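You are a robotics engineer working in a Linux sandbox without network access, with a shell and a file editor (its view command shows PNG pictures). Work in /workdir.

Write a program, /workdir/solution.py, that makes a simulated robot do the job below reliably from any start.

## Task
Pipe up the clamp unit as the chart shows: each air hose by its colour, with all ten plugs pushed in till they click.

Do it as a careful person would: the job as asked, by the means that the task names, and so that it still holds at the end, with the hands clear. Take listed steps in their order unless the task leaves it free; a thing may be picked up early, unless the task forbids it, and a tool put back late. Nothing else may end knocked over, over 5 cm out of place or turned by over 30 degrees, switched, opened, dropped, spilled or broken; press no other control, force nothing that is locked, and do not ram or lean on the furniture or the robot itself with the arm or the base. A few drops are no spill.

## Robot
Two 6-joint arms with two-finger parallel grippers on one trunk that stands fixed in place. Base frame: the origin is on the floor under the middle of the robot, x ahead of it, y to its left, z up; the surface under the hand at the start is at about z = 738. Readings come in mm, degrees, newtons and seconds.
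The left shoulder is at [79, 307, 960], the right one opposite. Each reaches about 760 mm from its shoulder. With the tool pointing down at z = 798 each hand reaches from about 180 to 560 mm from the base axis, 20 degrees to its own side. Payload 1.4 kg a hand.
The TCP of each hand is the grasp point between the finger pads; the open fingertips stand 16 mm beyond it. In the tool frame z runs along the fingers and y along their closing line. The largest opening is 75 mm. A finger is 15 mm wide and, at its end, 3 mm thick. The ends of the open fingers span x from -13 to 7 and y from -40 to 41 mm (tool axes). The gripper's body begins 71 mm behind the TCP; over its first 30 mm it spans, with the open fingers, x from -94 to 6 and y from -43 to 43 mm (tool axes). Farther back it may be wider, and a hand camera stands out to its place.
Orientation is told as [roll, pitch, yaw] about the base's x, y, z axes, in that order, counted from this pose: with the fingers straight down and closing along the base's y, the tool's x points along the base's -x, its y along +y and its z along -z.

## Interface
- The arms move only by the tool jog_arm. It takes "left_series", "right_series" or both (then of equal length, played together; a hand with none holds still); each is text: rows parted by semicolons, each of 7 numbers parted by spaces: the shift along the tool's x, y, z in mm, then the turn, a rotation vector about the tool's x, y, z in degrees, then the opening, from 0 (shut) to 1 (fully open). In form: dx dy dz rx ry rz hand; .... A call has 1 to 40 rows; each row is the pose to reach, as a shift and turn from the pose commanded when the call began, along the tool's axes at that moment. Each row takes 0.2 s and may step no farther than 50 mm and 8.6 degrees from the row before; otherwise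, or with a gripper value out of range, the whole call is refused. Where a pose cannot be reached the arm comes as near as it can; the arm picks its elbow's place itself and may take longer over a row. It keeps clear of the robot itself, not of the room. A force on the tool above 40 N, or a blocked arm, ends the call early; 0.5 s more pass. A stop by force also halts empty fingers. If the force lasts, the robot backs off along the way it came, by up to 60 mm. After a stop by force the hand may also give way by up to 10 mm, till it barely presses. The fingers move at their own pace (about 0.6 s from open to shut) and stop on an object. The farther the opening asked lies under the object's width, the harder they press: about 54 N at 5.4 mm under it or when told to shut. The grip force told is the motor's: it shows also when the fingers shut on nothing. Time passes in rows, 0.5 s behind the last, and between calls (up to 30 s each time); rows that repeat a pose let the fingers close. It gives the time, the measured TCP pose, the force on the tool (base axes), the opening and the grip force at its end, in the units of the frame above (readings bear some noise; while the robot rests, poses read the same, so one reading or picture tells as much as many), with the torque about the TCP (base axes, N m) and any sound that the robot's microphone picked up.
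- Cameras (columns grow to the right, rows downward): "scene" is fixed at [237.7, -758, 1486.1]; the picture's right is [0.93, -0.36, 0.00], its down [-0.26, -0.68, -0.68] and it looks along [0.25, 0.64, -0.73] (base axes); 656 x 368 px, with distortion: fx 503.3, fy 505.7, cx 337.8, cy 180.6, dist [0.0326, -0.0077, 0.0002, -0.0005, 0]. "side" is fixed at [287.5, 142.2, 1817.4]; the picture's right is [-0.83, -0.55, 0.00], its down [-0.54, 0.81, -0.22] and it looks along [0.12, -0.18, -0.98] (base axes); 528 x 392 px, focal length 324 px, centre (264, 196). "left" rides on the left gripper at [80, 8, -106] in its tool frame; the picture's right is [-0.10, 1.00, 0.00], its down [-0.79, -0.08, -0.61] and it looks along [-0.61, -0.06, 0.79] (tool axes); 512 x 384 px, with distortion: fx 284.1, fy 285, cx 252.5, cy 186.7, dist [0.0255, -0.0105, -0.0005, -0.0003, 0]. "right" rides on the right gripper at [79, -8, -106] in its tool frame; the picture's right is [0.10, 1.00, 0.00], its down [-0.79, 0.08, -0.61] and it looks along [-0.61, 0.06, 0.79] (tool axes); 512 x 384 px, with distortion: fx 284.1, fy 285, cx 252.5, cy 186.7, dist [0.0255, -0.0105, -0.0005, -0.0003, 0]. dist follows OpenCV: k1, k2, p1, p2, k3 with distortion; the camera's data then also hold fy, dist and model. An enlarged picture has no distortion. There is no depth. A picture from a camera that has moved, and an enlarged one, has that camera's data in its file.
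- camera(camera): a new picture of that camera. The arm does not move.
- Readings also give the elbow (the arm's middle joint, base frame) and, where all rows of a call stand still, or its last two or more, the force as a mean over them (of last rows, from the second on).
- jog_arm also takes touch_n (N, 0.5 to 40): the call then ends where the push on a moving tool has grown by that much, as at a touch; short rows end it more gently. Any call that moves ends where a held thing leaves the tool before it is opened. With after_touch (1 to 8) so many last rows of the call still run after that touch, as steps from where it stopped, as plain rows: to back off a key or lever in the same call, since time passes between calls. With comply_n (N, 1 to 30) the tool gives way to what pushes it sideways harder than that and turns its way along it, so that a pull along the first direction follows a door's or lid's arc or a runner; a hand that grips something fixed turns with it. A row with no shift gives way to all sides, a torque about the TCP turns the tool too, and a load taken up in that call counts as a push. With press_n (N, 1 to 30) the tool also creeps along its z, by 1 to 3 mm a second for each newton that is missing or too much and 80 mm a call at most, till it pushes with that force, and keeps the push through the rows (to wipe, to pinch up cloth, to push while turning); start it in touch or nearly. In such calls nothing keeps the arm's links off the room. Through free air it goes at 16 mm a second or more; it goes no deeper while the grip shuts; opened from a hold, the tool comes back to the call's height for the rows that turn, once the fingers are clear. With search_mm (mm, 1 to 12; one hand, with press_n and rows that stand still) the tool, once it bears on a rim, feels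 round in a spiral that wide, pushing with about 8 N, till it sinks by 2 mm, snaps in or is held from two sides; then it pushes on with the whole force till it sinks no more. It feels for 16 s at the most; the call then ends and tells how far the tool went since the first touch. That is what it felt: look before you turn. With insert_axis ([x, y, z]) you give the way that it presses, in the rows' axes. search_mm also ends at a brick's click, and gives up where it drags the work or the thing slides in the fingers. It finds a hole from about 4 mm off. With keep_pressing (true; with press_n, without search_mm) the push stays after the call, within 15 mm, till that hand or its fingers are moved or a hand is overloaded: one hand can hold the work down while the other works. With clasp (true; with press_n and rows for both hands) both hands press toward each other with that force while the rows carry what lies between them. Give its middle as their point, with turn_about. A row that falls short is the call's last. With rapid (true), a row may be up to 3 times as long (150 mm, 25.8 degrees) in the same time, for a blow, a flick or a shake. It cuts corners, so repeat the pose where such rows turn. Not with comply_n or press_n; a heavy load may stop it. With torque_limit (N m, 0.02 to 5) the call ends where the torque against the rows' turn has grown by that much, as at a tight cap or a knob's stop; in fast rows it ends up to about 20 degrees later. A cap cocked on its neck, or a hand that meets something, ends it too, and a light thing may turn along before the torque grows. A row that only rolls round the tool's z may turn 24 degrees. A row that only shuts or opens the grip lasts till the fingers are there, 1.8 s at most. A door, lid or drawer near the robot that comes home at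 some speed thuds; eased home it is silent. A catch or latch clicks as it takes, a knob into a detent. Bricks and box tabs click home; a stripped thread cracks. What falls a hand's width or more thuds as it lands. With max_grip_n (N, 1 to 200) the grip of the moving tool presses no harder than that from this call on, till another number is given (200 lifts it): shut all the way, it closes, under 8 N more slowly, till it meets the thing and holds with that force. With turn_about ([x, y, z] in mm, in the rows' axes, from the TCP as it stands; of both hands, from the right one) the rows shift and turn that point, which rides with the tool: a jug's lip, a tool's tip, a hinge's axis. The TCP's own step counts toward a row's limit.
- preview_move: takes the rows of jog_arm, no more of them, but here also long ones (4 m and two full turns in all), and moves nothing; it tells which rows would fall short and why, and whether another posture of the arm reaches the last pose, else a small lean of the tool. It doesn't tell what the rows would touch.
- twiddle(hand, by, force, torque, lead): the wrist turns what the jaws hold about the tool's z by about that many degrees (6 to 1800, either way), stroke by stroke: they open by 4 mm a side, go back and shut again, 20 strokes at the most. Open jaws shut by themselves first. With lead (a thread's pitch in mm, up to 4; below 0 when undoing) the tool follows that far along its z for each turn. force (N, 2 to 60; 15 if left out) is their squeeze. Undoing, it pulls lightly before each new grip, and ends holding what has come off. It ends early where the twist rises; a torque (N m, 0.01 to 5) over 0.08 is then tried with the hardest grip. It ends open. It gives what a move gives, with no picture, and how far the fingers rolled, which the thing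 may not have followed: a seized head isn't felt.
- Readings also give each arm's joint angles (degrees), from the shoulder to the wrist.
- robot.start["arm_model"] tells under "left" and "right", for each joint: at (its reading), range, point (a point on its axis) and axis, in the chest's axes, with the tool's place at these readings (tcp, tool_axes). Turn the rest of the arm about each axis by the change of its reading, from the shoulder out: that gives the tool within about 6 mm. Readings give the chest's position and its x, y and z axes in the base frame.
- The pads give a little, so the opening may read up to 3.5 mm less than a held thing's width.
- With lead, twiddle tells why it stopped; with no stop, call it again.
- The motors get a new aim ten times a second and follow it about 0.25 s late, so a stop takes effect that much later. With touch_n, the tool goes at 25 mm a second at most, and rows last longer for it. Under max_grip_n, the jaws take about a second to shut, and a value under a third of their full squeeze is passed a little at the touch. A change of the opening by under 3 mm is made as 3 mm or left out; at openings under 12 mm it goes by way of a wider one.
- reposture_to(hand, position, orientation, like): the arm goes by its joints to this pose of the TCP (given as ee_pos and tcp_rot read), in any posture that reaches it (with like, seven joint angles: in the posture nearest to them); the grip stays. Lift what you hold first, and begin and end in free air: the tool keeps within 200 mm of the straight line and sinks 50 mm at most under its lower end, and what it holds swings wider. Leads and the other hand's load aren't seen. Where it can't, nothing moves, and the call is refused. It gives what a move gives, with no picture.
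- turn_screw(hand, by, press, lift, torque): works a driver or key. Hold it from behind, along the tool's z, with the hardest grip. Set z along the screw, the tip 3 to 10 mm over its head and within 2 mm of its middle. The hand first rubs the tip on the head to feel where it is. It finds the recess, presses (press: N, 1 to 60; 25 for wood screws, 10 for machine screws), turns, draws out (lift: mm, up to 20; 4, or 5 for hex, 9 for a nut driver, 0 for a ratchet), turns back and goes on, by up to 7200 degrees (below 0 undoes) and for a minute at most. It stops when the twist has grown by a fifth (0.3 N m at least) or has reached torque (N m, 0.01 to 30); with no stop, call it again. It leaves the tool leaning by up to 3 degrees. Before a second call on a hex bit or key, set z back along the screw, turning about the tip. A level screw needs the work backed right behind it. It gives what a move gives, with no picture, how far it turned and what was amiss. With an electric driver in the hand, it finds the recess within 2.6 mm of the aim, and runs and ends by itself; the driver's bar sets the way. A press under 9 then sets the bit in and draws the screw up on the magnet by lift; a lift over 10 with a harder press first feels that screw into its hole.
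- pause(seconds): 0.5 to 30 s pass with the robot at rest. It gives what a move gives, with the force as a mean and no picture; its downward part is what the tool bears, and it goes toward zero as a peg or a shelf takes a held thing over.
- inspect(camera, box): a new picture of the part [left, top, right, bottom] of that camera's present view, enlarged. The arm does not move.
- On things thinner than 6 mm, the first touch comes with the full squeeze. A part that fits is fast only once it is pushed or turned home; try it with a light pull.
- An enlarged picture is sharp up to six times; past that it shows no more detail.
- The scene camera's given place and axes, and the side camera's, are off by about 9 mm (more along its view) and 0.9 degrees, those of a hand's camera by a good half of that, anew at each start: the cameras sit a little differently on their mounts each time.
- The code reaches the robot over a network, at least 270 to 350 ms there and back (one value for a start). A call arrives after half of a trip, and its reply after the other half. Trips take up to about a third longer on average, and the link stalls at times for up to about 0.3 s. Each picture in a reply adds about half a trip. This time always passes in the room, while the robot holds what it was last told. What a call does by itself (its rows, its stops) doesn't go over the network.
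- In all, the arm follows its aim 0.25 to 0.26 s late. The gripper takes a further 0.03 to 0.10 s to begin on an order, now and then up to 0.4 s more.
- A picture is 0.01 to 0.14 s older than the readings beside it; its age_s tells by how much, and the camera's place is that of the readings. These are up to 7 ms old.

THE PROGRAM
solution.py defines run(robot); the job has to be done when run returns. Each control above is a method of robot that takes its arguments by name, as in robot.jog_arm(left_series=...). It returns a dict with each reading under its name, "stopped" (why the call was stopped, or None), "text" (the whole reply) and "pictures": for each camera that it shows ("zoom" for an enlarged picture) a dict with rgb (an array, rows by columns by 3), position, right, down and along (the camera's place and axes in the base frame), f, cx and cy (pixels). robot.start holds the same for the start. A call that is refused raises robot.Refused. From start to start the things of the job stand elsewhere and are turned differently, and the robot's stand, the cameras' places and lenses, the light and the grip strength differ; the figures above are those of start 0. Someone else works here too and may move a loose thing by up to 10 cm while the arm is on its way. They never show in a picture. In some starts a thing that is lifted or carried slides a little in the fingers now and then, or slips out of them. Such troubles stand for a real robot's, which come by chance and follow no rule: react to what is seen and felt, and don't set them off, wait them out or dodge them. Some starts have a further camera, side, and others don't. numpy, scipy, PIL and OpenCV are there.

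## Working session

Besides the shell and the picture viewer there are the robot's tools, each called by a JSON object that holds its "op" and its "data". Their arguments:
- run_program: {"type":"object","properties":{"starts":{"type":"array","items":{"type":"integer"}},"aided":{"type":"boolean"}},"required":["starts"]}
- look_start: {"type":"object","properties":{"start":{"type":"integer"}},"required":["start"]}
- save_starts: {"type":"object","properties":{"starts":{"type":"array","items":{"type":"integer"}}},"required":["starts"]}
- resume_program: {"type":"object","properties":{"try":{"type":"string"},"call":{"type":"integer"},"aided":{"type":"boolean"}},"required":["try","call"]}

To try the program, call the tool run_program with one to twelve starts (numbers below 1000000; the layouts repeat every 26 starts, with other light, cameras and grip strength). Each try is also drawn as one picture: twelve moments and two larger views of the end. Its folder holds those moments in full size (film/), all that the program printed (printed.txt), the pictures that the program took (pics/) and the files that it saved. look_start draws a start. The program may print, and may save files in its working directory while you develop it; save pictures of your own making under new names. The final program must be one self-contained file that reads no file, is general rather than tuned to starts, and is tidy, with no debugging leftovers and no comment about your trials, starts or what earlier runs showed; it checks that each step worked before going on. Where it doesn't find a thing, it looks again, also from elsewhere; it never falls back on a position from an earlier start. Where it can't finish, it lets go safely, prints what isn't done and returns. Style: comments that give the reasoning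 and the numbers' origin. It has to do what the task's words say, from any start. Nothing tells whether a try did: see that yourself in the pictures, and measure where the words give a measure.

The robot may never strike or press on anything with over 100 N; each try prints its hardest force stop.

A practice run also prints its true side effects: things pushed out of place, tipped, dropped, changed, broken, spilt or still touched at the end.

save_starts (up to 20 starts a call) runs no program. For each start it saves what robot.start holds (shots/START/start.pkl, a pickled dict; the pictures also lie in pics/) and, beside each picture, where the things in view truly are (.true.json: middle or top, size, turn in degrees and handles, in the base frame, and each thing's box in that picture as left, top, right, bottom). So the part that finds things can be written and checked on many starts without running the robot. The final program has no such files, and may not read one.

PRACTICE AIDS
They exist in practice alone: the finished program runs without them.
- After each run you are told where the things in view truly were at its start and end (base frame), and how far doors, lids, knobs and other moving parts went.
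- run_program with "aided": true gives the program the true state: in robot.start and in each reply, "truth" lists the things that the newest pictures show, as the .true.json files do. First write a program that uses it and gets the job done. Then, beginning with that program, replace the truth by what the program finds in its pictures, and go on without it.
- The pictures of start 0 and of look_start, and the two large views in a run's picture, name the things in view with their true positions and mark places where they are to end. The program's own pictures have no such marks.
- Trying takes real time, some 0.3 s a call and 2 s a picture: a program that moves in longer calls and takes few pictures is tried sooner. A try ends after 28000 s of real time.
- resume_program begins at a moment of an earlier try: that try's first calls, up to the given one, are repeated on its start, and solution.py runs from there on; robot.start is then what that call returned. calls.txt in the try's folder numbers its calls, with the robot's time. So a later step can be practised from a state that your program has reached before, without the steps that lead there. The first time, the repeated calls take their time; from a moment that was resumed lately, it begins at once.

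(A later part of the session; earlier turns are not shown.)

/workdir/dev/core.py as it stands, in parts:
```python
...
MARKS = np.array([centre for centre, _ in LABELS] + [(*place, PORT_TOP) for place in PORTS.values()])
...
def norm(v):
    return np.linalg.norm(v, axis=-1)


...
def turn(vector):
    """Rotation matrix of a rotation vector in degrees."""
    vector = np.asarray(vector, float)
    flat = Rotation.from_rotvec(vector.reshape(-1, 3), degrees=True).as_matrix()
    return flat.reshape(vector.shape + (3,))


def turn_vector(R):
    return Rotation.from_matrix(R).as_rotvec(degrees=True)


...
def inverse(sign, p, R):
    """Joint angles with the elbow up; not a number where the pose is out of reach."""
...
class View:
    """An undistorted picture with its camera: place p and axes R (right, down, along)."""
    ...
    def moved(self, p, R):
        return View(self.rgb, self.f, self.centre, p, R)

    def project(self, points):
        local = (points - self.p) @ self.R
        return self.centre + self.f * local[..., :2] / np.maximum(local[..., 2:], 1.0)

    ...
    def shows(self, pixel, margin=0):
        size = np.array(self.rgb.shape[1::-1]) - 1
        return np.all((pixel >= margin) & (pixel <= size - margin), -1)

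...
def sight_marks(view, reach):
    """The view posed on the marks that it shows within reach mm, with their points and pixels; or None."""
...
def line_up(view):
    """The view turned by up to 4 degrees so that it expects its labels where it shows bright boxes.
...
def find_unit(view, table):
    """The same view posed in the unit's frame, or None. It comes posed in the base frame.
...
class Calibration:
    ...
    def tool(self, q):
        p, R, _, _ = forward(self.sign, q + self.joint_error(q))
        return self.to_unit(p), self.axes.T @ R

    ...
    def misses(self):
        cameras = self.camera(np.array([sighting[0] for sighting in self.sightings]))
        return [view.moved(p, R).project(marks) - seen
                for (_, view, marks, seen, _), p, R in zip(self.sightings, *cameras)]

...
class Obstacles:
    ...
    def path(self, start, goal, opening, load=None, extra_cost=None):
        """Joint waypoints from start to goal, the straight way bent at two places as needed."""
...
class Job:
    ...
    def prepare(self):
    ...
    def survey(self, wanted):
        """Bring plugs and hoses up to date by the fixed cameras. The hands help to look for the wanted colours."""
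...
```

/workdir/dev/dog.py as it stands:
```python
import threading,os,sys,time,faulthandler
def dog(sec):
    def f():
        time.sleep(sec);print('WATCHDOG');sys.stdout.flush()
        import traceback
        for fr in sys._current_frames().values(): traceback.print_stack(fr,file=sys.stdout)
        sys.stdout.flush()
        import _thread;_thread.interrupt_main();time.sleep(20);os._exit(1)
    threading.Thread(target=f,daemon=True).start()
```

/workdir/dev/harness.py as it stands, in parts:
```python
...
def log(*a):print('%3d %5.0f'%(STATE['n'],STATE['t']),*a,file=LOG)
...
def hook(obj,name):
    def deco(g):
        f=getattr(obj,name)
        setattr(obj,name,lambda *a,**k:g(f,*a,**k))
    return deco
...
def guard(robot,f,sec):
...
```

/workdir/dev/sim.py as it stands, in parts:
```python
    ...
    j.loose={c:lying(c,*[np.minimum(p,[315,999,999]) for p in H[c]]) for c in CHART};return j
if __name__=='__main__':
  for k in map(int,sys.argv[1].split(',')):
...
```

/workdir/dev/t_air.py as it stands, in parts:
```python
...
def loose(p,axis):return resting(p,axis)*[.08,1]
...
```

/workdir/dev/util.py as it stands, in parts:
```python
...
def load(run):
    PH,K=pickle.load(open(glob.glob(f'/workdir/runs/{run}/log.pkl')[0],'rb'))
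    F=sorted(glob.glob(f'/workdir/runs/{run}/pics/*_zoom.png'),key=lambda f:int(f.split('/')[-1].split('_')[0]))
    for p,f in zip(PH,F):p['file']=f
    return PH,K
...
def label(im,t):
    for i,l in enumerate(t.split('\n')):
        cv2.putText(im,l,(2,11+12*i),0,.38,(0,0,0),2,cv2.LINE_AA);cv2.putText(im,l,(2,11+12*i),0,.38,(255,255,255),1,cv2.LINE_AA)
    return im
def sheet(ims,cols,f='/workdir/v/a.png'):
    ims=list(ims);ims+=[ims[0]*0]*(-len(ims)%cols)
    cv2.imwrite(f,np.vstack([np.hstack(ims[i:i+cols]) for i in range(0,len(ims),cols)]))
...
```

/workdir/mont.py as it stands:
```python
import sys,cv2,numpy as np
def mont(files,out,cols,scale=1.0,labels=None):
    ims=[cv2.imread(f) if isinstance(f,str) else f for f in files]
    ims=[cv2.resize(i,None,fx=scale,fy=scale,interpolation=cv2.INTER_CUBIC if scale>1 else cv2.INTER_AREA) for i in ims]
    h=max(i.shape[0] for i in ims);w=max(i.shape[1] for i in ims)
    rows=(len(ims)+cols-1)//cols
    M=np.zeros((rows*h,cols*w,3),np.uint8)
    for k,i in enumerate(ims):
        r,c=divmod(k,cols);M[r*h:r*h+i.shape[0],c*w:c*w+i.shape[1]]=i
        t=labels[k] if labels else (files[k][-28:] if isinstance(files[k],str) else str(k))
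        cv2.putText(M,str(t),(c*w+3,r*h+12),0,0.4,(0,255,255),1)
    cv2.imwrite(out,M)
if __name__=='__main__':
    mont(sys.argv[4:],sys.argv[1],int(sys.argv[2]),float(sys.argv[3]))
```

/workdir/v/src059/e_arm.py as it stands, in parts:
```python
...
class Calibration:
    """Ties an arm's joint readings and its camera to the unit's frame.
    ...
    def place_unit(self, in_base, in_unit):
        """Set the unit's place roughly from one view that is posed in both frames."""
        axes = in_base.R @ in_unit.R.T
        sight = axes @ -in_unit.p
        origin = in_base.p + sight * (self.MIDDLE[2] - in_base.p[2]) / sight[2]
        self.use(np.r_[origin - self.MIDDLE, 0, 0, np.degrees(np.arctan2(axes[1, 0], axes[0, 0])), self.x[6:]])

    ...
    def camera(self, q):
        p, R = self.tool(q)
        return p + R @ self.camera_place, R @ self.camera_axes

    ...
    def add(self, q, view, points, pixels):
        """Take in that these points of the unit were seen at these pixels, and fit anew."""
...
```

View /workdir/runs/060_start637/film.png

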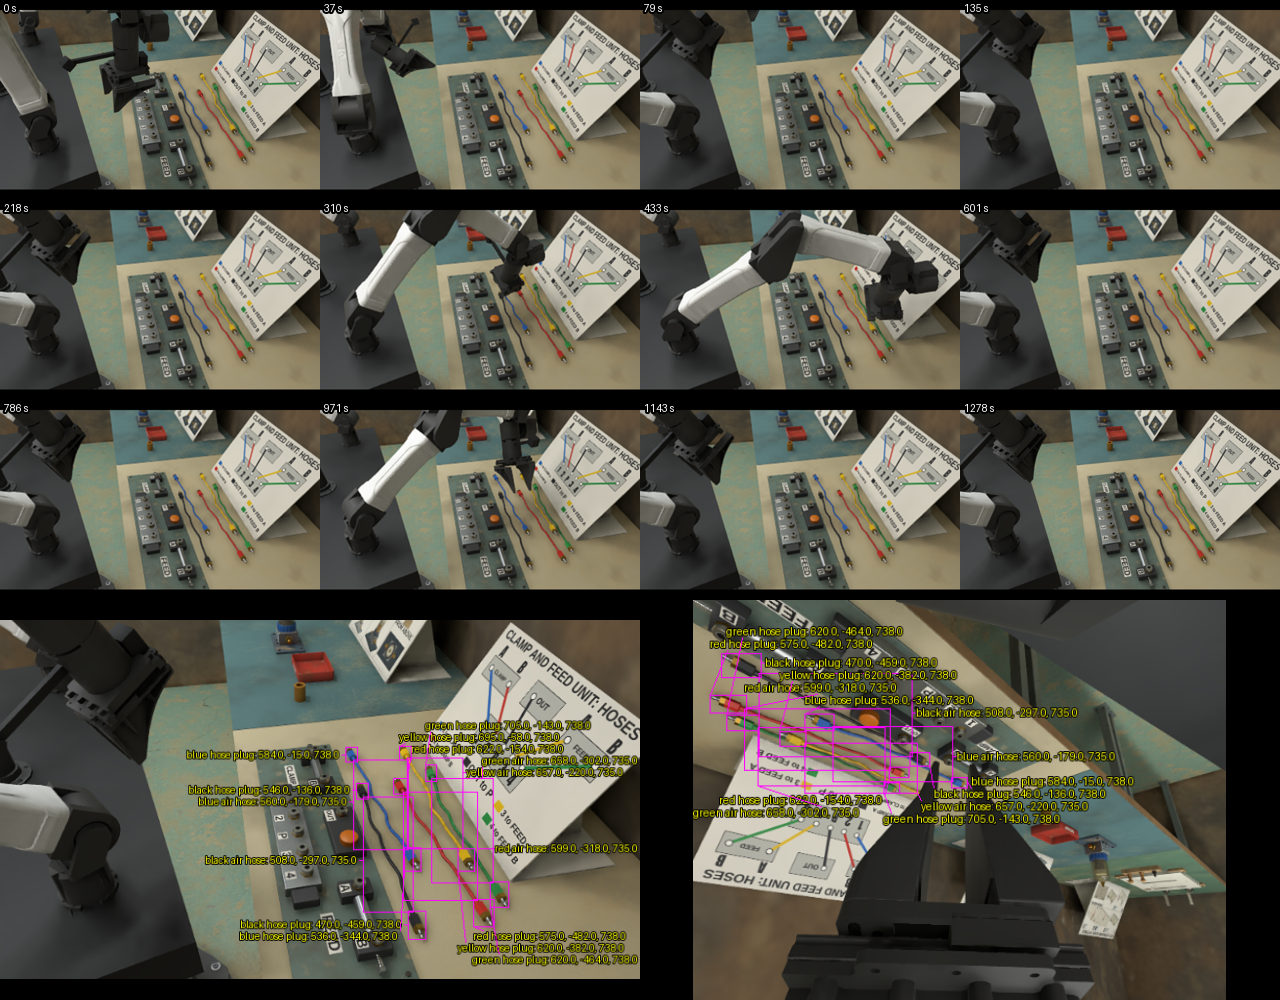

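```bash
cd /workdir; cat > solution.py <<'E'
import sys;sys.path.insert(0,'/workdir/dev')
import harness,core,numpy as np,pickle
from harness import hook,log
S=[]
@hook(core.Calibration,'add')
def _(f,m,q,view,points,pixels):
    S.append((m.sign,m.x.copy(),q.copy(),core.View(None,view.f,view.centre,view.p,view.R),points,pixels))
    f(m,q,view,points,pixels);log('add',m.sign,len(points),view.p,[round(float(core.norm(x).mean()),1) for x in m.misses()],m.x)
def f(r,keep):
    j=core.Job(r);keep['S']=S;j.prepare();j.survey([]);log({c:[p.p for p in v] for c,v in j.loose.items()},[w.marks_seen for w in j.watchers],[a.side for a in j.workers])
def run(robot):harness.guard(robot,f,500)
E
```

```text
(no output)
```

{"op": "run_program", "data": {"starts": [637], "aided": true}}

```text
start 637: the program ran to its end; ended at 143 s after 86 calls; force stops 0; side effects: none; picture: runs/061_start637/film.png
truly, at the start (base frame, mm): black air hose middle [508.0, -297.0, 735.0]; black hose plug middle [546.0, -136.0, 738.0], turned -23.0 degrees; black hose plug middle [470.0, -459.0, 738.0], turned -26.0 degrees; blue air hose middle [560.0, -179.0, 735.0]; blue hose plug middle [584.0, -15.0, 738.0], turned -17.0 degrees; blue hose plug middle [536.0, -344.0, 738.0], turned -18.0 degrees; red air hose middle [599.0, -318.0, 735.0]; red hose plug middle [622.0, -154.0, 738.0], turned -18.0 degrees; red hose plug middle [575.0, -482.0, 738.0], turned -19.0 degrees; yellow air hose middle [657.0, -220.0, 735.0]; yellow hose plug middle [695.0, -58.0, 738.0], turned -8.0 degrees; yellow hose plug middle [620.0, -382.0, 738.0], turned 0.0 degrees; green air hose middle [658.0, -302.0, 735.0]; green hose plug middle [705.0, -143.0, 738.0], turned -16.0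 degrees; green hose plug middle [620.0, -464.0, 738.0], turned -10.0 degrees; bronze element middle [580.0, 264.0, 751.0], turned -103.0 degrees
truly, at the end (base frame, mm): black air hose middle [508.0, -297.0, 735.0]; black hose plug middle [546.0, -136.0, 738.0], turned -23.0 degrees; black hose plug middle [470.0, -459.0, 738.0], turned -26.0 degrees; blue air hose middle [560.0, -179.0, 735.0]; blue hose plug middle [584.0, -15.0, 738.0], turned -17.0 degrees; blue hose plug middle [536.0, -344.0, 738.0], turned -18.0 degrees; red air hose middle [599.0, -318.0, 735.0]; red hose plug middle [622.0, -154.0, 738.0], turned -18.0 degrees; red hose plug middle [575.0, -482.0, 738.0], turned -19.0 degrees; yellow air hose middle [657.0, -220.0, 735.0]; yellow hose plug middle [695.0, -58.0, 738.0], turned -8.0 degrees; yellow hose plug middle [620.0, -382.0, 738.0], turned 0.0 degrees; green air hose middle [658.0, -302.0, 735.0]; green hose plug middle [705.0, -143.0, 738.0], turned -16.0 degrees; green hose plug middle [620.0, -464.0, 738.0], turned -10.0 degrees
seated 0 sim 121 cpu 16 real 107 pics 39
```

```bash
cd /workdir; cp solution.py dev/stub_prep.py; cp v/solution_060.py solution.py; grep -v " move " runs/061_start637/trace.txt | sed 's/  */ /g' | cut -c1-420
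```

```text
 10 15 add 1 18 [ -64. -115.1 366.9] [0.4] [ 7.6 -216.3 -12.5 0. -0. -13.8 0. 0. 0. 4.6 -0. 0. 0.1 0.1 -1.1 -0. 0.1 -0. ]
 13 20 add 1 20 [-164.6 -259.1 221.4] [2.5, 3.3] [ 5.9 -219.5 -9.6 -0.2 -0.1 -14. -0. -0. 0. 4.3 0.8 0.1 4.3 -0.9 -4.6 -0.3 0.5 0. ]
 16 26 add 1 15 [ -89.3 -194.3 307.1] [2.8, 2.4, 1.7] [ 6. -220.8 -8.9 -0.2 -0.2 -13.7 -0. -0. 0. 4.4 1.2 0.1 3.4 -2.3 -4.8 -0.7 0.4 0. ]
 19 32 add 1 13 [-49.4 10.8 241.8] [2.6, 1.9, 3.2, 1.6] [ 7. -222. -10.6 -0.3 -0.2 -13.9 -0. -0.1 0.3 3.9 1.3 0.3 3.5 -2.6 -4.7 -0.7 0.5 0. ]
 22 37 add 1 20 [-138.6 217.7 278.6] [2.1, 2.0, 2.8, 1.3, 0.1] [ 6.8 -222.9 -10. -0.5 -0.2 -13.9 -0. -0.1 0.3 3.9 1.4 0.3 3.6 -2.3 -5.1 -0.8 0.5 0. ]
 26 49 add 1 13 [ 11.1 -311.9 241.3] [1.5, 2.2, 2.8, 1.1, 0.3, 1.5] [ 6.4 -222.8 -9.4 -0.5 -0.2 -13.8 -0. -0.1 0.2 3.9 1.4 0.2 3.4 -1.9 -5.8 -0.8 0.6 0. ]
 29 54 add 1 12 [ -40.5 -167.1 275.8] [1.2, 2.0, 2.6, 1.6, 0.3, 0.3, 2.6] [ 6.4 -222.5 -9.1 -0.5 -0.3 -13.7 -0. -0.2 0.3 3.9 1.4 0.1 3.3 -1.8 -6.1 -0.9 0.7 0. ]
 32 60 add 1 15 [-197.1 64.2 243.4] [1.3, 2.0, 3.0, 0.7, 0.4, 0.6, 3.1, 1.7] [ 6.4 -222.4 -8.6 -0.5 -0.3 -13.8 -0. -0.3 0.3 4. 1.3 0.2 3. -2.3 -6.2 -0.9 0.7 0. ]
 35 65 add 1 21 [-174.5 247. 224.4] [1.2, 1.9, 3.0, 0.7, 0.5, 0.7, 3.3, 1.1, 1.6] [ 6.6 -222.4 -8.5 -0.5 -0.3 -13.8 -0. -0.3 0.3 4. 1.3 0.2 3.1 -2.3 -6.4 -0.8 0.8 0. ]
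 40 75 add -1 20 [-186.7 206.4 399.7] [0.5] [ 7.7 -222.6 -7.8 -0. -0.1 -12.6 -0. 0. 0. 4.2 -1.1 0.8 -0.1 -0.1 -0.7 0. 0.1 -0. ]
 43 80 add -1 17 [-53.2 146.4 294.1] [2.3, 2.7] [ 4. -223.7 -10. -0.1 -0. -13.3 0. 0. 0.1 3.6 -1.7 -0.1 2.2 0.1 0.2 -0.2 0.5 0. ]
 46 84 add -1 12 [ -7.5 44.5 300.5] [3.9, 6.8, 9.0] [ 22.3 -229. -17.1 -0.4 0. -10.6 0. 0.1 -0. 1.9 -0.4 2.7 -2. 2. 6.4 -0.2 1.6 -0. ]
 49 89 add -1 13 [-62.7 211.3 235.7] [3.5, 3.8, 14.5, 4.4] [ 17.5 -225.8 -14.3 -0.2 -0.1 -11.6 0. 0.1 -0. 2.4 -0.4 1.7 -1.3 2.3 2.5 -0.1 1.4 -0. ]
 52 94 add -1 21 [-201.7 184.2 221.3] [1.5, 1.7, 1.3, 0.9] [ -1. -220.8 -8.1 -0. 0. -13.9 -0. -0. 0. 3.8 -2. -0.5 4. 2.1 -1.6 -0.5 0.6 -0. ]
 55 101 add -1 18 [-40.2 225.3 304.1] [1.2, 2.1, 2.1, 1.0, 1.3] [ 0.2 -223.9 -9.9 -0. -0. -13.9 -0. -0. 0.1 3.6 -1.9 -0.5 3.2 0.1 1. -0.5 0.7 0. ]
 58 105 add -1 19 [-122.9 237.2 264.3] [1.2, 2.3, 2.0, 0.9, 1.1, 0.6] [ 0.8 -224.1 -9.4 -0.1 -0.1 -13.8 -0. -0. 0.1 3.5 -1.8 -0.4 3.2 0. 0.7 -0.5 0.8 0. ]
 61 110 add -1 11 [101.4 143. 215.8] [1.1, 2.2, 2.1, 1.2, 0.8, 0.6, 1.1] [ 0.9 -224.2 -9.7 -0.1 -0. -13.8 -0. -0.1 0.1 3.5 -1.8 -0.3 3. 0.2 1. -0.4 0.8 0. ]
 64 114 add -1 15 [112.3 260.6 283.4] [1.1, 2.1, 1.8, 0.9, 0.7, 0.6, 1.1, 0.7] [ 0.9 -223.5 -9.4 -0.1 0. -13.7 -0. -0.1 0.2 3.5 -1.7 -0.2 3.1 0.5 0.2 -0.4 0.8 0. ]
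 86 121 {'black': [array([ 145.1, -209.9, 8.7]), array([145.7, 111.5, 8.6])], 'red': [array([ 252. , -209.4, 9.4]), array([224.6, 111.1, 8.8])], 'blue': [array([182.8, -83.3, 9.3]), array([155.2, 237. , 8.9])], 'yellow': [array([ 273.6, -100.8, 8.9]), array([272.6, 220.6, 8.8])], 'green': [array([ 292.9, -179.8, 7.7]), array([301.5, 139.9, 8.8])]} [21, 20] ['left', 'right']
```

```bash
cd /workdir/dev; sed -n 60,130p ../runs/060_start637/calls.txt | tr '\n' ';' | sed 's/ s / /g'; echo; cat > t_f.py <<'E'
from util import *
F=sorted(glob.glob('/workdir/runs/060_start637/pics/*_zoom.png'),key=lambda f:int(f.split('/')[-1].split('_')[0]))
ims=[]
for i,f in enumerate(F[:110]):
    d=json.load(open(f[:-3]+'json'))
    if i==0:print(d)
    if d['position'][2]<1200 and (i<10 or i>20):ims.append(label(cv2.resize(cv2.imread(f),(256,192),interpolation=cv2.INTER_AREA),'%d %s %s'%(i,f.split('/')[-1][:3],np.round(d['position']).astype(int))))
sheet(ims[:24],6)
E
python3 t_f.py
```

```text
60 115.5 jog_arm;61 115.9 inspect;62 117.3 reposture_to;63 120.3 jog_arm;64 120.7 inspect;65 122.2 reposture_to;66 127.5 jog_arm;67 127.8 inspect;68 129.1 inspect;69 130.3 inspect;70 131.1 inspect;71 131.8 inspect;72 133.1 inspect;73 133.8 inspect;74 134.6 inspect;75 136.0 inspect;76 137.5 inspect;77 138.7 inspect;78 140.7 inspect;79 141.5 inspect;80 142.5 inspect;81 143.2 inspect;82 144.2 inspect;83 145.7 inspect;84 147.3 inspect;85 148.8 inspect;86 150.3 inspect;87 181.6 reposture_to;88 186.1 jog_arm;89 186.4 inspect;90 187.9 inspect;91 188.6 inspect;92 190.2 inspect;93 193.3 jog_arm;94 194.4 reposture_to;95 198.7 jog_arm;96 199.1 inspect;97 199.8 inspect;98 201.1 inspect;99 201.8 inspect;100 202.8 inspect;101 204.1 inspect;102 205.4 inspect;103 206.7 inspect;104 209.0 inspect;105 209.7 inspect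;106 211.3 inspect;107 217.7 reposture_to;108 221.6 jog_arm;109 222.0 inspect;110 224.4 inspect;111 225.0 inspect;112 228.5 jog_arm;113 231.2 jog_arm;114 232.3 reposture_to;115 236.1 jog_arm;116 236.5 inspect;117 237.8 inspect;118 239.6 inspect;119 240.2 inspect;120 241.2 inspect;121 242.5 inspect;122 243.8 inspect;123 245.1 inspect;124 246.5 inspect;125 247.2 inspect;126 249.2 inspect;127 255.5 reposture_to;128 260.0 jog_arm;129 260.4 inspect;130 261.4 inspect;
{'position': [148.7, -806.7, 1354.4], 'right': [0.9024, -0.4308, 0.0], 'down': [-0.2744, -0.5748, -0.7709], 'along': [0.3321, 0.6957, -0.637], 'f': 509.6, 'cx': 337.2, 'cy': 183.0, 'age_s': 0.047}
```

View /workdir/v/a.png

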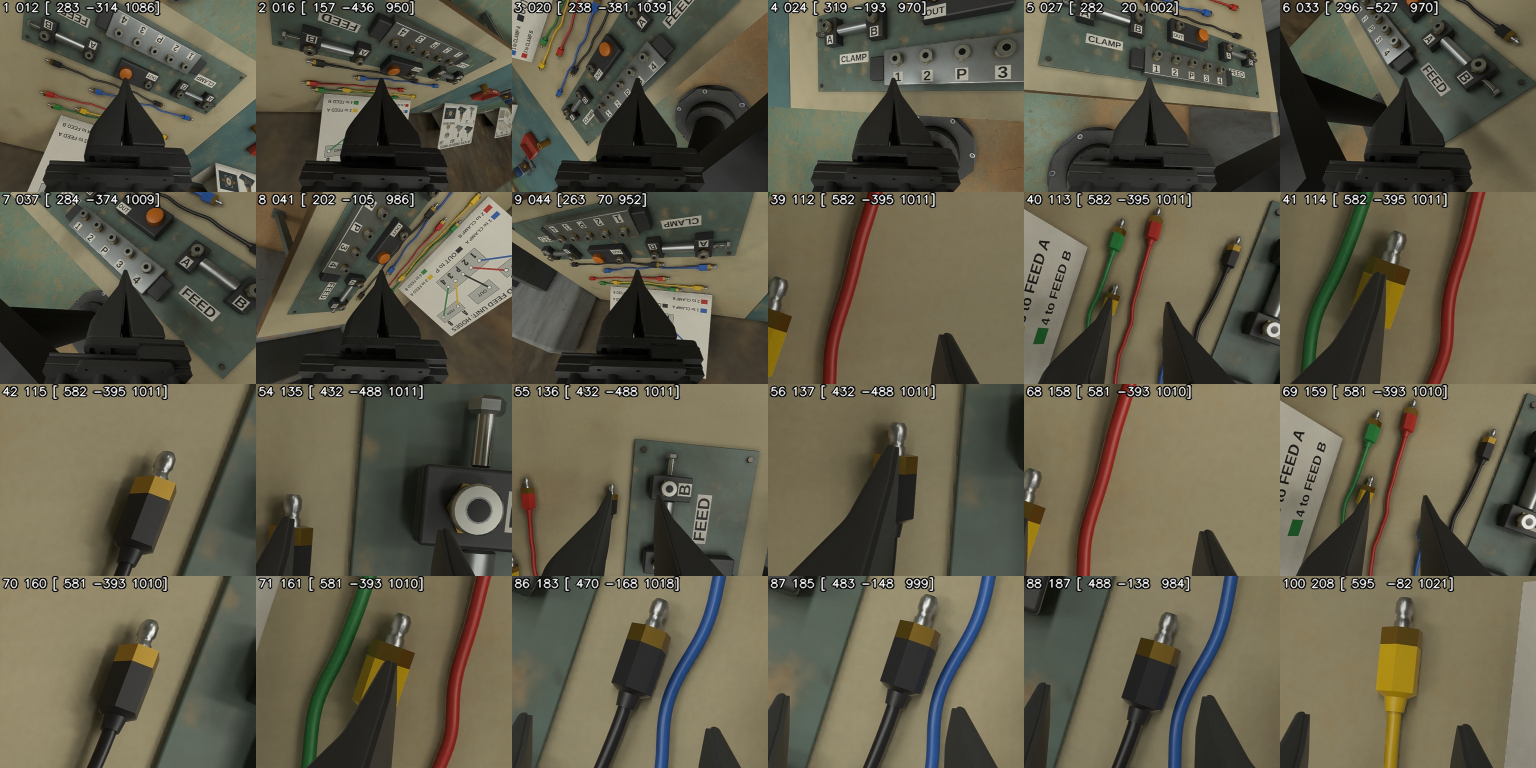

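```bash
cd /workdir/dev; sed -n 110,150p ../src/e_arm.py; cat > t_g.py <<'E'
from util import *
def jv(f):
    d=json.load(open(f[:-3]+'json'));R=turn(turn_vector(np.c_[d['right'],d['down'],d['along']]))
    return View(cv2.imread(f)[:,:,::-1].copy(),d['f'],[d['cx']-.5,d['cy']-.5],np.array(d['position'],float),R)
PH,K=load('061_start637')
F=sorted(glob.glob('/workdir/runs/060_start637/pics/*_zoom.png'),key=lambda f:int(f.split('/')[-1].split('_')[0]))
def data(side,I):
    nom=K[side].nominal;sign=K[side].sign
    for i in I:
        v=jv(F[i]);R=v.R@nom[1].T;yield inverse(sign,v.p-R@nom[0],R),v
if __name__=='__main__':
  for side,I in(('right',range(1,10)),('left',range(10,19))):
    m=Calibration(K[side].sign,*K[side].nominal)
    for n,(q,v) in enumerate(data(side,I)):
        true=sight_marks(v.moved(*K[side].camera(q)),8)
        if n==0:
            posed=find_unit(v,738);s=sight_marks(posed,4);m.place_unit(v,posed)
        else:
            w=v.moved(*m.camera(q));s=sight_marks(w,20)
            print('   off mm %.0f'%(norm(w.project(true[1])-true[2])*norm(true[1]-w.p)/w.f).mean(),[(lambda x:x and len(x[1]))(sight_marks(w,r)) for r in(6,12,20)],end=' ')
        if s:m.add(q,*s)
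        print(side,n,'true',len(true[1]),s and (len(s[1]),s[0].p-true[0].p),[round(float(norm(x).mean()),1) for x in m.misses()],str(m.x[[0,1,2,5,9,10,11,12,13,14]]).replace('  ',' '))
E
OMP_NUM_THREADS=1 python3 t_g.py
```

```text
        self.sign = 1 if side == "right" else -1
        self.read(robot.start)
        self.camera = Camera(robot, side)
        p, R = forward(self.sign, self.q)[:2]
        self.model = Calibration(self.sign, (self.camera.p - p) @ R, R.T @ self.camera.R)
        self.opening = min(self.width, FULL_OPENING)
        self.leads = LEADS.copy()
        self.load = np.zeros(6)                     # further leads, against the pull of a hose in hand
        self.resync()

    def read(self, reply):
        # The third joint angle is a dummy. The others are rounded, which the TCP's place makes up for.
        told = np.delete(np.array(reply[self.side + "_joint angles"], float), 2)
        rest = reply[self.side + "_ee_pos"] - forward(self.sign, told)[0]
        self.q = told + np.degrees(rest @ np.linalg.pinv(levers(self.sign, told, np.zeros(3)), 0.1))
        self.width, self.time = reply[self.side + "_grip_width"], reply["time_s"]
        self.sounds.update(sound for sound in ("snap", "pop") if sound in str(reply.get("heard")))

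    def resync(self):
        """Rows count from the commanded pose, which is never told: so command the present one."""
        self.command = self.q.copy()
        p, R = forward(self.sign, self.command)[:2]
        angles = Rotation.from_matrix(R @ TOOL_DOWN).as_euler("xyz", degrees=True)
        try:
            self.read(self.robot.reposture_to(hand=self.side, position=p.tolist(), orientation=angles.tolist(),
                                              like=np.insert(self.command, 2, 0).tolist()))
        except self.robot.Refused:
            pass                                    # then the measured pose is the best guess

    def pose(self):
        return self.model.tool(self.q)

    def distance(self, q):
        """How far the hand is from where it would be in this posture."""
        return norm(self.pose()[0] - self.model.tool(q)[0])

    def series(self, commands):
        p0, R0 = forward(self.sign, self.command)[:2]
        p, R = forward(self.sign, np.array(commands))[:2]
        rows = np.c_[(p - p0) @ R0, turn_vector(R0.T @ R), np.full(len(p), self.opening / FULL_OPENING)]
        return {self.side + "_series": "; ".join(" ".join("%.3f" % value for value in row) for row in rows)}
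right 0 true 16 (16, array([-0.,  0., -0.])) [0.4] [  8.2 -216.7 -12.6 -13.9  4.5  0.1  0.   0.1  0.1  -1.1]
   off mm 14 [None, None, 19] right 1 true 21 (19, array([-0.3,  0. , -0.2])) [2.7, 3.4] [  5.8 -219.9 -10.1 -14.2  4.3  0.8  0.3  4.8  -1.2  -4.1]
   off mm 4 [15, 15, 15] right 2 true 15 (15, array([-0.,  0., -0.])) [3.3, 2.6, 1.6] [  6.2 -221.6  -8.8 -13.9  4.5  1.2  0.3  3.1  -3.1  -4.7]
   off mm 3 [13, 13, 13] right 3 true 13 (13, array([0., 0., 0.])) [3.0, 2.2, 2.7, 2.0] [  6.5 -222.3 -10.2 -14.   4.   1.2  0.4  3.2  -3.1  -4.9]
   off mm 1 [20, 20, 20] right 4 true 20 (20, array([-0.,  0., -0.])) [2.8, 2.1, 2.9, 1.5, 0.5] [  6.7 -222.9 -10.1 -13.9  4.   1.3  0.3  3.1  -2.9  -4.9]
   off mm 3 [13, 13, 13] right 5 true 13 (13, array([0., 0., 0.])) [2.2, 2.3, 2.9, 1.2, 0.3, 1.3] [  6.2 -223.  -9.5 -13.9  4.   1.3  0.2  2.9  -2.5  -5.6]
   off mm 5 [12, 12, 12] right 6 true 12 (12, array([-0., -0., -0.])) [1.8, 2.2, 2.6, 0.8, 1.0, 0.6, 2.9] [  6.1 -222.8  -9.3 -13.8  4.   1.3  0.2  2.9  -2.2  -5.8]
   off mm 3 [15, 15, 15] right 7 true 15 (15, array([ 0., -0.,  0.])) [1.8, 2.2, 2.8, 0.5, 0.6, 1.0, 3.2, 1.7] [  6.3 -222.7  -8.9 -13.9  4.   1.2  0.2  2.8  -2.5  -6. ]
   off mm 3 [21, 21, 21] right 8 true 21 (21, array([-0.,  0., -0.])) [1.7, 2.0, 2.8, 0.7, 0.4, 1.2, 3.2, 1.2, 1.3] [  6.7 -222.6  -8.8 -13.9  4.   1.2  0.2  2.9  -2.5  -5.9]
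left 0 true 22 (21, array([0.5, 0.3, 0.2])) [0.5] [  8.6 -222.5  -7.6 -12.4  4.2  -1.1  0.8  -0.1  -0.1  -0.7]
   off mm 8 [11, 15, 16] left 1 true 16 (16, array([0., 0., 0.])) [2.0, 2.2] [  4. -223.3 -10.2 -13.3  3.6  -1.6  -0.2  2.5  0.5  0.5]Traceback (most recent call last):
  File "/workdir/dev/t_g.py", line 20, in <module>
    print('   off mm %.0f'%(norm(w.project(true[1])-true[2])*norm(true[1]-w.p)/w.f).mean(),[(lambda x:x and len(x[1]))(sight_marks(w,r)) for r in(6,12,20)],end=' ')
                                           ~~~~^^^
TypeError: 'NoneType' object is not subscriptable
```

```bash
cd /workdir/dev; cat > t_h.py <<'E'
from t_g import *
side='left';m=Calibration(K[side].sign,*K[side].nominal);ims=[]
for n,(q,v) in enumerate(data(side,range(10,19))):
    tv=v.moved(*K[side].camera(q));true=sight_marks(tv,8)
    if n==0:
        posed=find_unit(v,738);s=sight_marks(posed,4);m.place_unit(v,posed)
    else:
        w=v.moved(*m.camera(q));s=sight_marks(w,20);M=MARKS[tv.shows(tv.project(MARKS))]
        print('   off mm %.0f'%(norm(w.project(M)-tv.project(M))*norm(M-w.p)/w.f).mean(),[(lambda x:x and len(x[1]))(sight_marks(w,r)) for r in(6,12,20)],end=' ')
    if s:m.add(q,*s)
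    print(side,n,q.round(),'true',true and len(true[1]),s and (len(s[1]),s[0].p-tv.p),[round(float(norm(x).mean()),1) for x in m.misses()],str(m.x[[0,1,2,5,9,10,11,12,13,14]]).replace('  ',' '))
    im=bgr(v)
    for u in tv.project(MARKS):cv2.circle(im,tuple(u.round().astype(int).tolist()),3,(255,0,255),-1)
    ims.append(label(im,str(n)))
sheet(ims,3)
E
OMP_NUM_THREADS=1 python3 t_h.py; grep " move " ../runs/061_start637/trace.txt | sed 's/  */ /g' | cut -c1-150 | tail -12; sed -n 150,236p ../src/e_arm.py
```

```text
left 0 [47. 30. 49. 79. 85. 32.] true 22 (21, array([-0.3,  0.5,  0.5])) [0.5] [  8.6 -222.5  -7.6 -12.4  4.2  -1.1  0.8  -0.1  -0.1  -0.7]
   off mm 7 [11, 15, 16] left 1 [36. 49. 67. 41. 53. 77.] true 16 (16, array([-2. , -1. ,  0.7])) [2.0, 2.2] [  4. -223.3 -10.2 -13.3  3.6  -1.6  -0.2  2.5  0.5  0.5]
   off mm 2 [None, None, 12] left 2 [ 42.  71.  30.  54.  48. 103.] true None (12, array([-16.2,  -9.3,   1.1])) [4.4, 6.4, 7.5] [ 21.4 -228.5 -17.  -10.8  2.  -0.4  2.5  -1.6  2.3  6.4]
   off mm 15 [None, None, 17] left 3 [ 62.  23.  94.  31. 112.  61.] true 17 (17, array([ 0.1, -0.7, -0. ])) [1.6, 6.5, 9.9, 2.2] [  5.7 -224.2 -10.6 -13.5  3.8  -1.9  -0.1  2.   6.3  5.5]
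   off mm 10 [14, 14, 14] left 4 [ 29.  45. 101.  -3.  37.  93.] true 14 (14, array([-1.1, -0.6,  1.3])) [1.4, 1.0, 1.1, 0.2] [ -0.6 -224.2  -9.  -13.9  3.6  -2.1  -0.6  4.6  1.2  0.8]
   off mm 3 [18, 18, 18] left 5 [ 62.  16. 110.  18. 103. -98.] true 18 (18, array([ 0.5,  0.7, -0.6])) [1.5, 1.4, 1.7, 0.6, 1.6] [  0.5 -225.9  -9.4 -13.9  3.5  -2.  -0.5  3.6  0.1  1.8]
   off mm 0 [11, 11, 11] left 6 [  50.   42.   80.   14.   59. -105.] true 11 (11, array([ 0.1, -0.6,  1. ])) [1.5, 1.2, 1.9, 0.4, 1.2, 0.4] [  0.6 -225.9  -9.7 -13.8  3.6  -1.9  -0.4  3.5  0.2  2. ]
   off mm 1 [15, 15, 15] left 7 [  42.   48.   46.   71.   71. -107.] true 15 (15, array([ 0.1, -0.8,  1.6])) [1.5, 1.2, 1.6, 0.4, 1.4, 0.5, 0.7] [  0.4 -225.  -9.5 -13.8  3.5  -1.9  -0.4  3.6  0.4  1.2]
   off mm 1 [19, 19, 19] left 8 [  71.   14.  141.  -26.  117. -106.] true 19 (19, array([ 0.5,  0.4, -0.9])) [1.7, 1.4, 1.3, 0.7, 1.1, 0.6, 0.9, 1.9] [  0.3 -224.8  -8.8 -13.8  3.5  -1.9  -0.4  3.5  0.3  0.7]
 34 65 move go<calibrate<prepare 1 r [ 51. 42. 67. 81. 120. 92.] [-61. 185. 170.] err [-2.2 -0.1 -2.4]
 37 70 move go<park<prepare 1 r [ 26. -51. 122. 80. 91. 1.] [-204. -99. 294.] err [-1.6 -0.8 2.8]
 39 75 move go<search_unit<calibrate 1 l [47. 30. 50. 79. 85. 32.] [-111. 153. 310.] err [ 3.5 -0.7 -5.7]
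 42 80 move go<calibrate<prepare 1 l [36. 48. 68. 41. 53. 77.] [ 8. 118. 175.] err [-0.5 1.4 1.2]
 45 84 move go<calibrate<prepare 1 l [ 42. 71. 29. 54. 48. 103.] [ 35. 26. 172.] err [-1.3 -2. 2.3]
 48 89 move go<calibrate<prepare 1 l [ 29. 45. 100. -3. 37. 93.] [ -5. 158. 139.] err [ 3.7 0.7 -3.3]
 51 94 move go<calibrate<prepare 1 l [ 54. 17. 105. 21. 98. 35.] [-83. 149. 188.] err [ 2.8 -0.7 3.8]
 54 101 move go<calibrate<prepare 1 l [ 62. 16. 110. 18. 103. -98.] [-53. 149. 191.] err [1.8 0.9 1.4]
 57 105 move go<calibrate<prepare 1 l [ 71. 14. 141. -26. 118. -106.] [-103. 163. 155.] err [-0.4 -0.6 0.9]
 60 110 move go<calibrate<prepare 1 l [ 50. 42. 80. 16. 59. -106.] [ 32. 44. 158.] err [2.7 2.2 2.3]
 63 114 move go<calibrate<prepare 1 l [ 42. 48. 46. 71. 71. -108.] [ 43. 177. 206.] err [ 0.3 -0. 5.3]
 66 121 move go<park<prepare 1 l [ 24. -51. 122. 81. 90. -1.] [-328. 418. 295.] err [-3.3 2. 2.8]
        return {self.side + "_series": "; ".join(" ".join("%.3f" % value for value in row) for row in rows)}

    def play(self, commands, **options):
        """Send one row for each set of joint angles. False if the robot cut them short."""
        for first in range(0, len(commands), 40):
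            part = commands[first:first + 40]
            try:
                reply = self.robot.jog_arm(**self.series(part), **options)
            except self.robot.Refused:
                return False
            self.read(reply)
            self.command = part[-1]
            if reply["stopped"] or "out of reach" in reply["text"]:
                self.resync()
                return False
        return True

    def spaced(self, waypoints, pace=1.0):
        """Rows through the waypoints, each within the 50 mm and 8.6 degrees that a row may take."""
        rows, last = [], self.command
        for q in waypoints:
            p, R = forward(self.sign, np.linspace(last, q, 11))[:2]
            steps = max(norm(np.diff(p, axis=0)).max() / 45,
                        norm(turn_vector(R[1:] @ R[:-1].transpose(0, 2, 1))).max() / 8)
            rows += list(np.linspace(last, q, int(10 * steps / pace) + 2)[1:])
            last = q
        return rows

    def lead(self, way=0.0):
        """The leads that turn the joints this way (-1 or 1), or leave them to their friction (0)."""
        return self.load + self.leads.mean(0) + way * (self.leads[1] - self.leads[0]) / 2

    def move(self, waypoints, pace=1.0):
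        """Go through joint waypoints, and wait three rows for the joints to come to rest."""
        commands, last = [], self.q
        for q in waypoints:
            lead = self.lead(0.9 * np.clip((q - last) / 0.3, -1, 1))
            commands += [last + 0.05 * (q - last) + lead, q + lead]
            last = q
        done = self.play(self.spaced(commands, pace) + 3 * commands[-1:])
        if done and self.distance(last) > 20:       # held back, or the command is not where it is thought to be
            self.resync()
        return done

    def creep(self, turns, free=True):
        """Turn some joints by a little. One that has less than RUN_UP to go first backs off upwards.

        Gives what each joint has fallen short by."""
        downwards = np.where(levers(self.sign, self.q, np.zeros(3))[:, 2] > 1, -1, 1)
        short = (abs(turns) < RUN_UP) & (turns != 0)
        way = np.where(short, downwards, np.sign(turns))
        goal = self.q + turns
        start = np.where(short, goal - way * RUN_UP, self.q)
        back = 2 * [start + self.lead(-way * short)]
        forth = list(np.linspace(start, goal, 4) + self.lead(way))
        if self.play(self.spaced(back + forth) + 3 * forth[-1:]) and free:
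            self.leads += 0.4 * np.clip(goal - self.q, -0.5, 0.5) * [way < 0, way > 0]
            self.leads = np.clip(self.leads, LEADS - 0.6, LEADS + 0.6)
        return goal - self.q

    def sweeps(self, point):
        """For a degree of each joint: the shift of this point of the tool, then its turn, in the unit's frame."""
        axes = forward(self.sign, self.q)[3]
        return np.c_[np.radians(levers(self.sign, self.q, point)) @ self.model.axes, axes @ self.model.axes]

    def steer(self, point, change, gauges):
        """Shift and turn the tool about a point of it, using those few joints that will leave the least error.

        Each row of gauges is a direction of change divided by the error that can be borne in it."""
        effect, wanted = self.sweeps(point) @ gauges.T, gauges @ change
        options = []
        for used in itertools.product((0, 1), repeat=6):
            part = effect * np.c_[list(used)]
            turns = np.linalg.solve(part @ part.T + 0.01 * np.eye(6), part @ wanted) * used
            error = np.sum((turns @ part - wanted) ** 2) + np.sum((SCATTER[:, None] * part) ** 2) + 0.01 * turns @ turns
            options.append((error, turns))
        return self.creep(min(options[1:], key=lambda option: option[0])[1])

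    def grip(self, opening, lead=0.0, **options):
        self.opening = opening
        return self.play(self.spaced(5 * [self.q + lead + self.lead(np.clip(4 * lead, -1, 1))]), **options)

    def photo(self, target=None, span=None):
        self.camera.p, self.camera.R = self.model.camera(self.q)
        return self.camera.photo(target, span)
```

View /workdir/v/a.png

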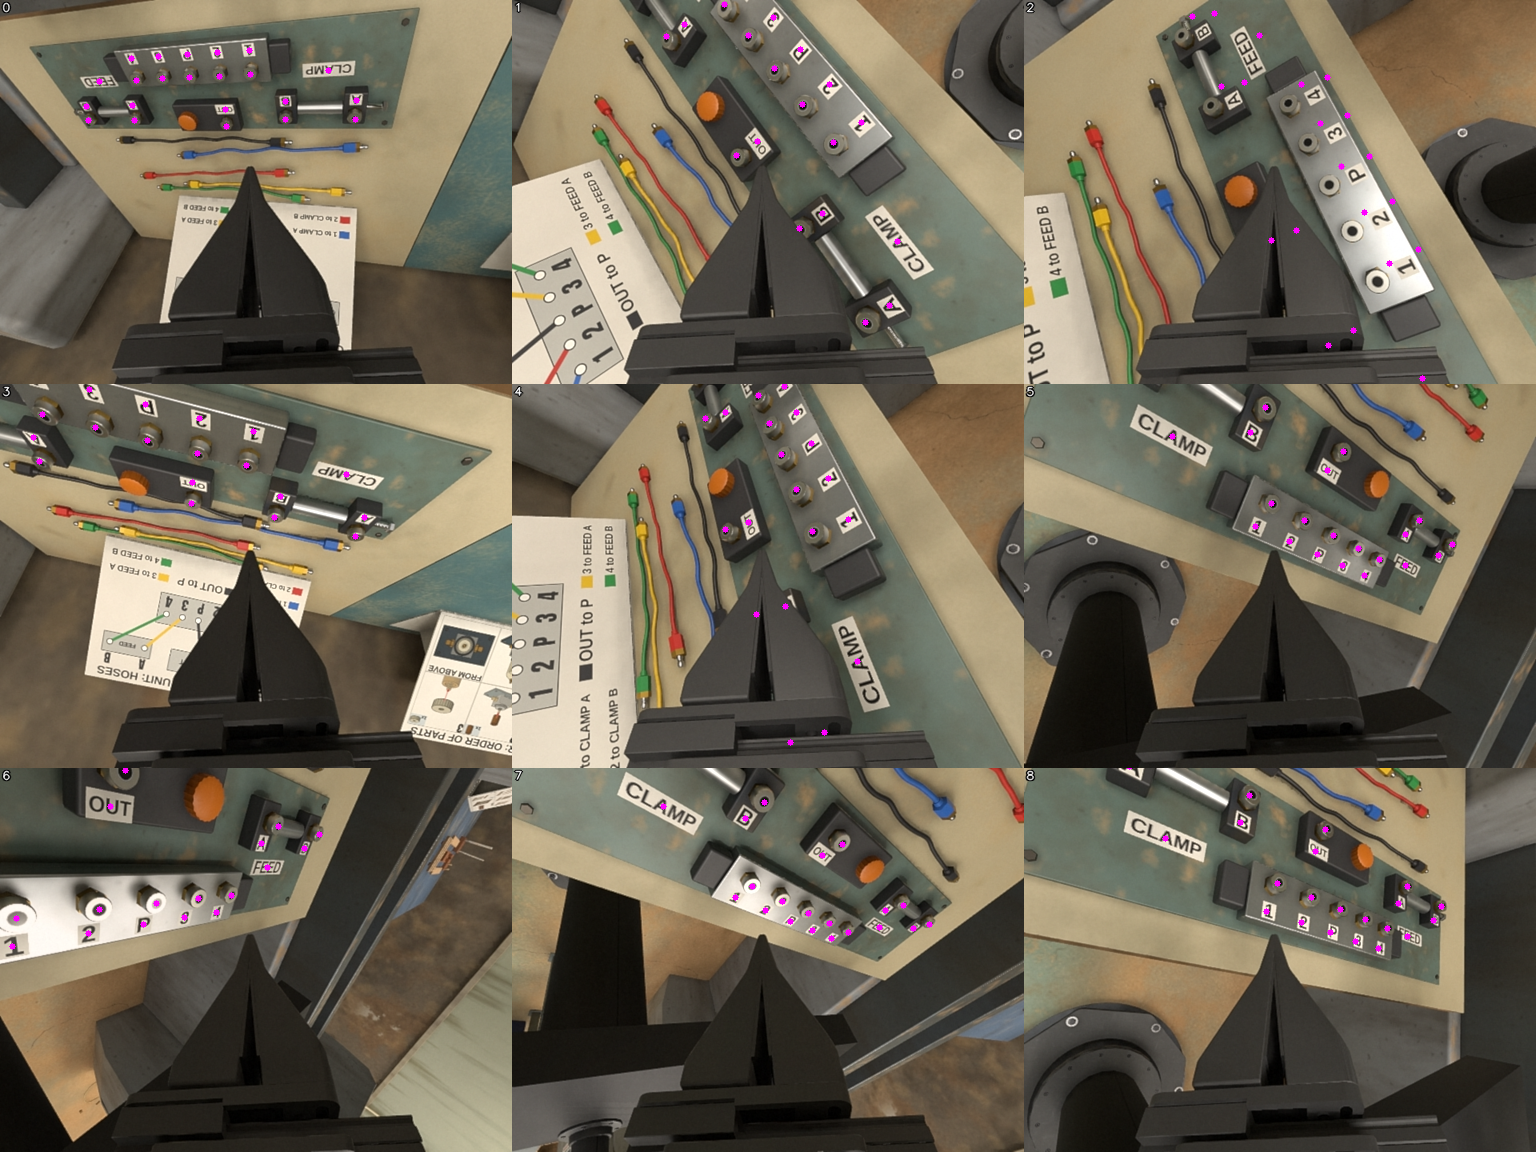

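```bash
cd /workdir/dev; cat > t_i.py <<'E'
from t_g import *
model=K['left'];ims=[]
def rough(v):
    level=model.LEAN.T@model.axes;return v.moved((v.p-model.origin)@level,level.T@v.R)
for i in(19,20):
    view=rough(jv(F[i]));print(i,view.p,view.f)
    for g in line_up(view):print([(lambda s:s and (len(s[1]),s[0].p.round()))(sight_marks(g,r)) for r in(6,12,20)])
for p in PH[19:23]:print(p['side'],p['tag'],p['view'].p)
for i in range(19,43):
    v=jv(F[i]);ims.append(label(cv2.resize(bgr(v),(256,170),interpolation=cv2.INTER_AREA),'%d %s'%(i,v.p.round())))
sheet(ims,6)
for q,v in data('right',(39,54,86,87,88,100)):print(q.round(),K['right'].tool(q)[0],K['right'].camera(q)[0])
E
OMP_NUM_THREADS=1 python3 t_i.py
```

```text
19 [ -58.5 -615.2  625.1] 646.5
[(21, array([ -82., -616.,  625.])), (21, array([ -82., -616.,  625.])), (21, array([ -82., -616.,  625.]))]
[None, (7, array([ -84., -570.,  623.])), (7, array([ -84., -570.,  623.]))]
[(8, array([ -84., -662.,  621.])), (8, array([ -84., -662.,  620.])), (8, array([ -84., -662.,  620.]))]
[None, None, (21, array([ -82., -616.,  625.]))]
20 [ -80.4  161.  1077.2] 930.3
[(19, array([-106.,  148., 1071.])), (19, array([-106.,  148., 1071.])), (19, array([-106.,  148., 1071.]))]
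[(7, array([-103.,  187., 1074.])), (7, array([-103.,  187., 1074.])), (7, array([-103.,  187., 1074.]))]
[(6, array([ -87.,  115., 1068.])), (6, array([ -87.,  115., 1068.])), (6, array([ -87.,  115., 1068.]))]
[None, None, None]
scene pose_watcher<prepare [ -58.5 -615.2  625.1]
side pose_watcher<prepare [ -80.4  161.  1077.2]
scene scan<survey [ -82.3 -616.2  624.7]
scene measure<scan<survey [ -82.3 -616.2  624.7]
[  5.  66.  37.  73. 121. -85.] [ 248.4 -107.6  147.4] [ 254.  -117.5  286.7]
[ -8.  34.  92.  53. 117. -83.] [ 121.2 -222.4  148.5] [ 129.6 -243.5  286.3]
[-1. 35. 91. 42. 59. 88.] [119.9  66.5 153.8] [ 86.4  74.1 289.3]
[ 2. 39. 88. 43. 62. 92.] [120.2  81.2 133.5] [ 94.5  96.9 269.9]
[ 3. 41. 88. 39. 62. 94.] [124.   93.4 118.4] [ 97.3 108.4 254.8]
[  9.  55.  59.  36.  65. 114.] [231.1 178.6 153.3] [189.  188.5 286.1]
```

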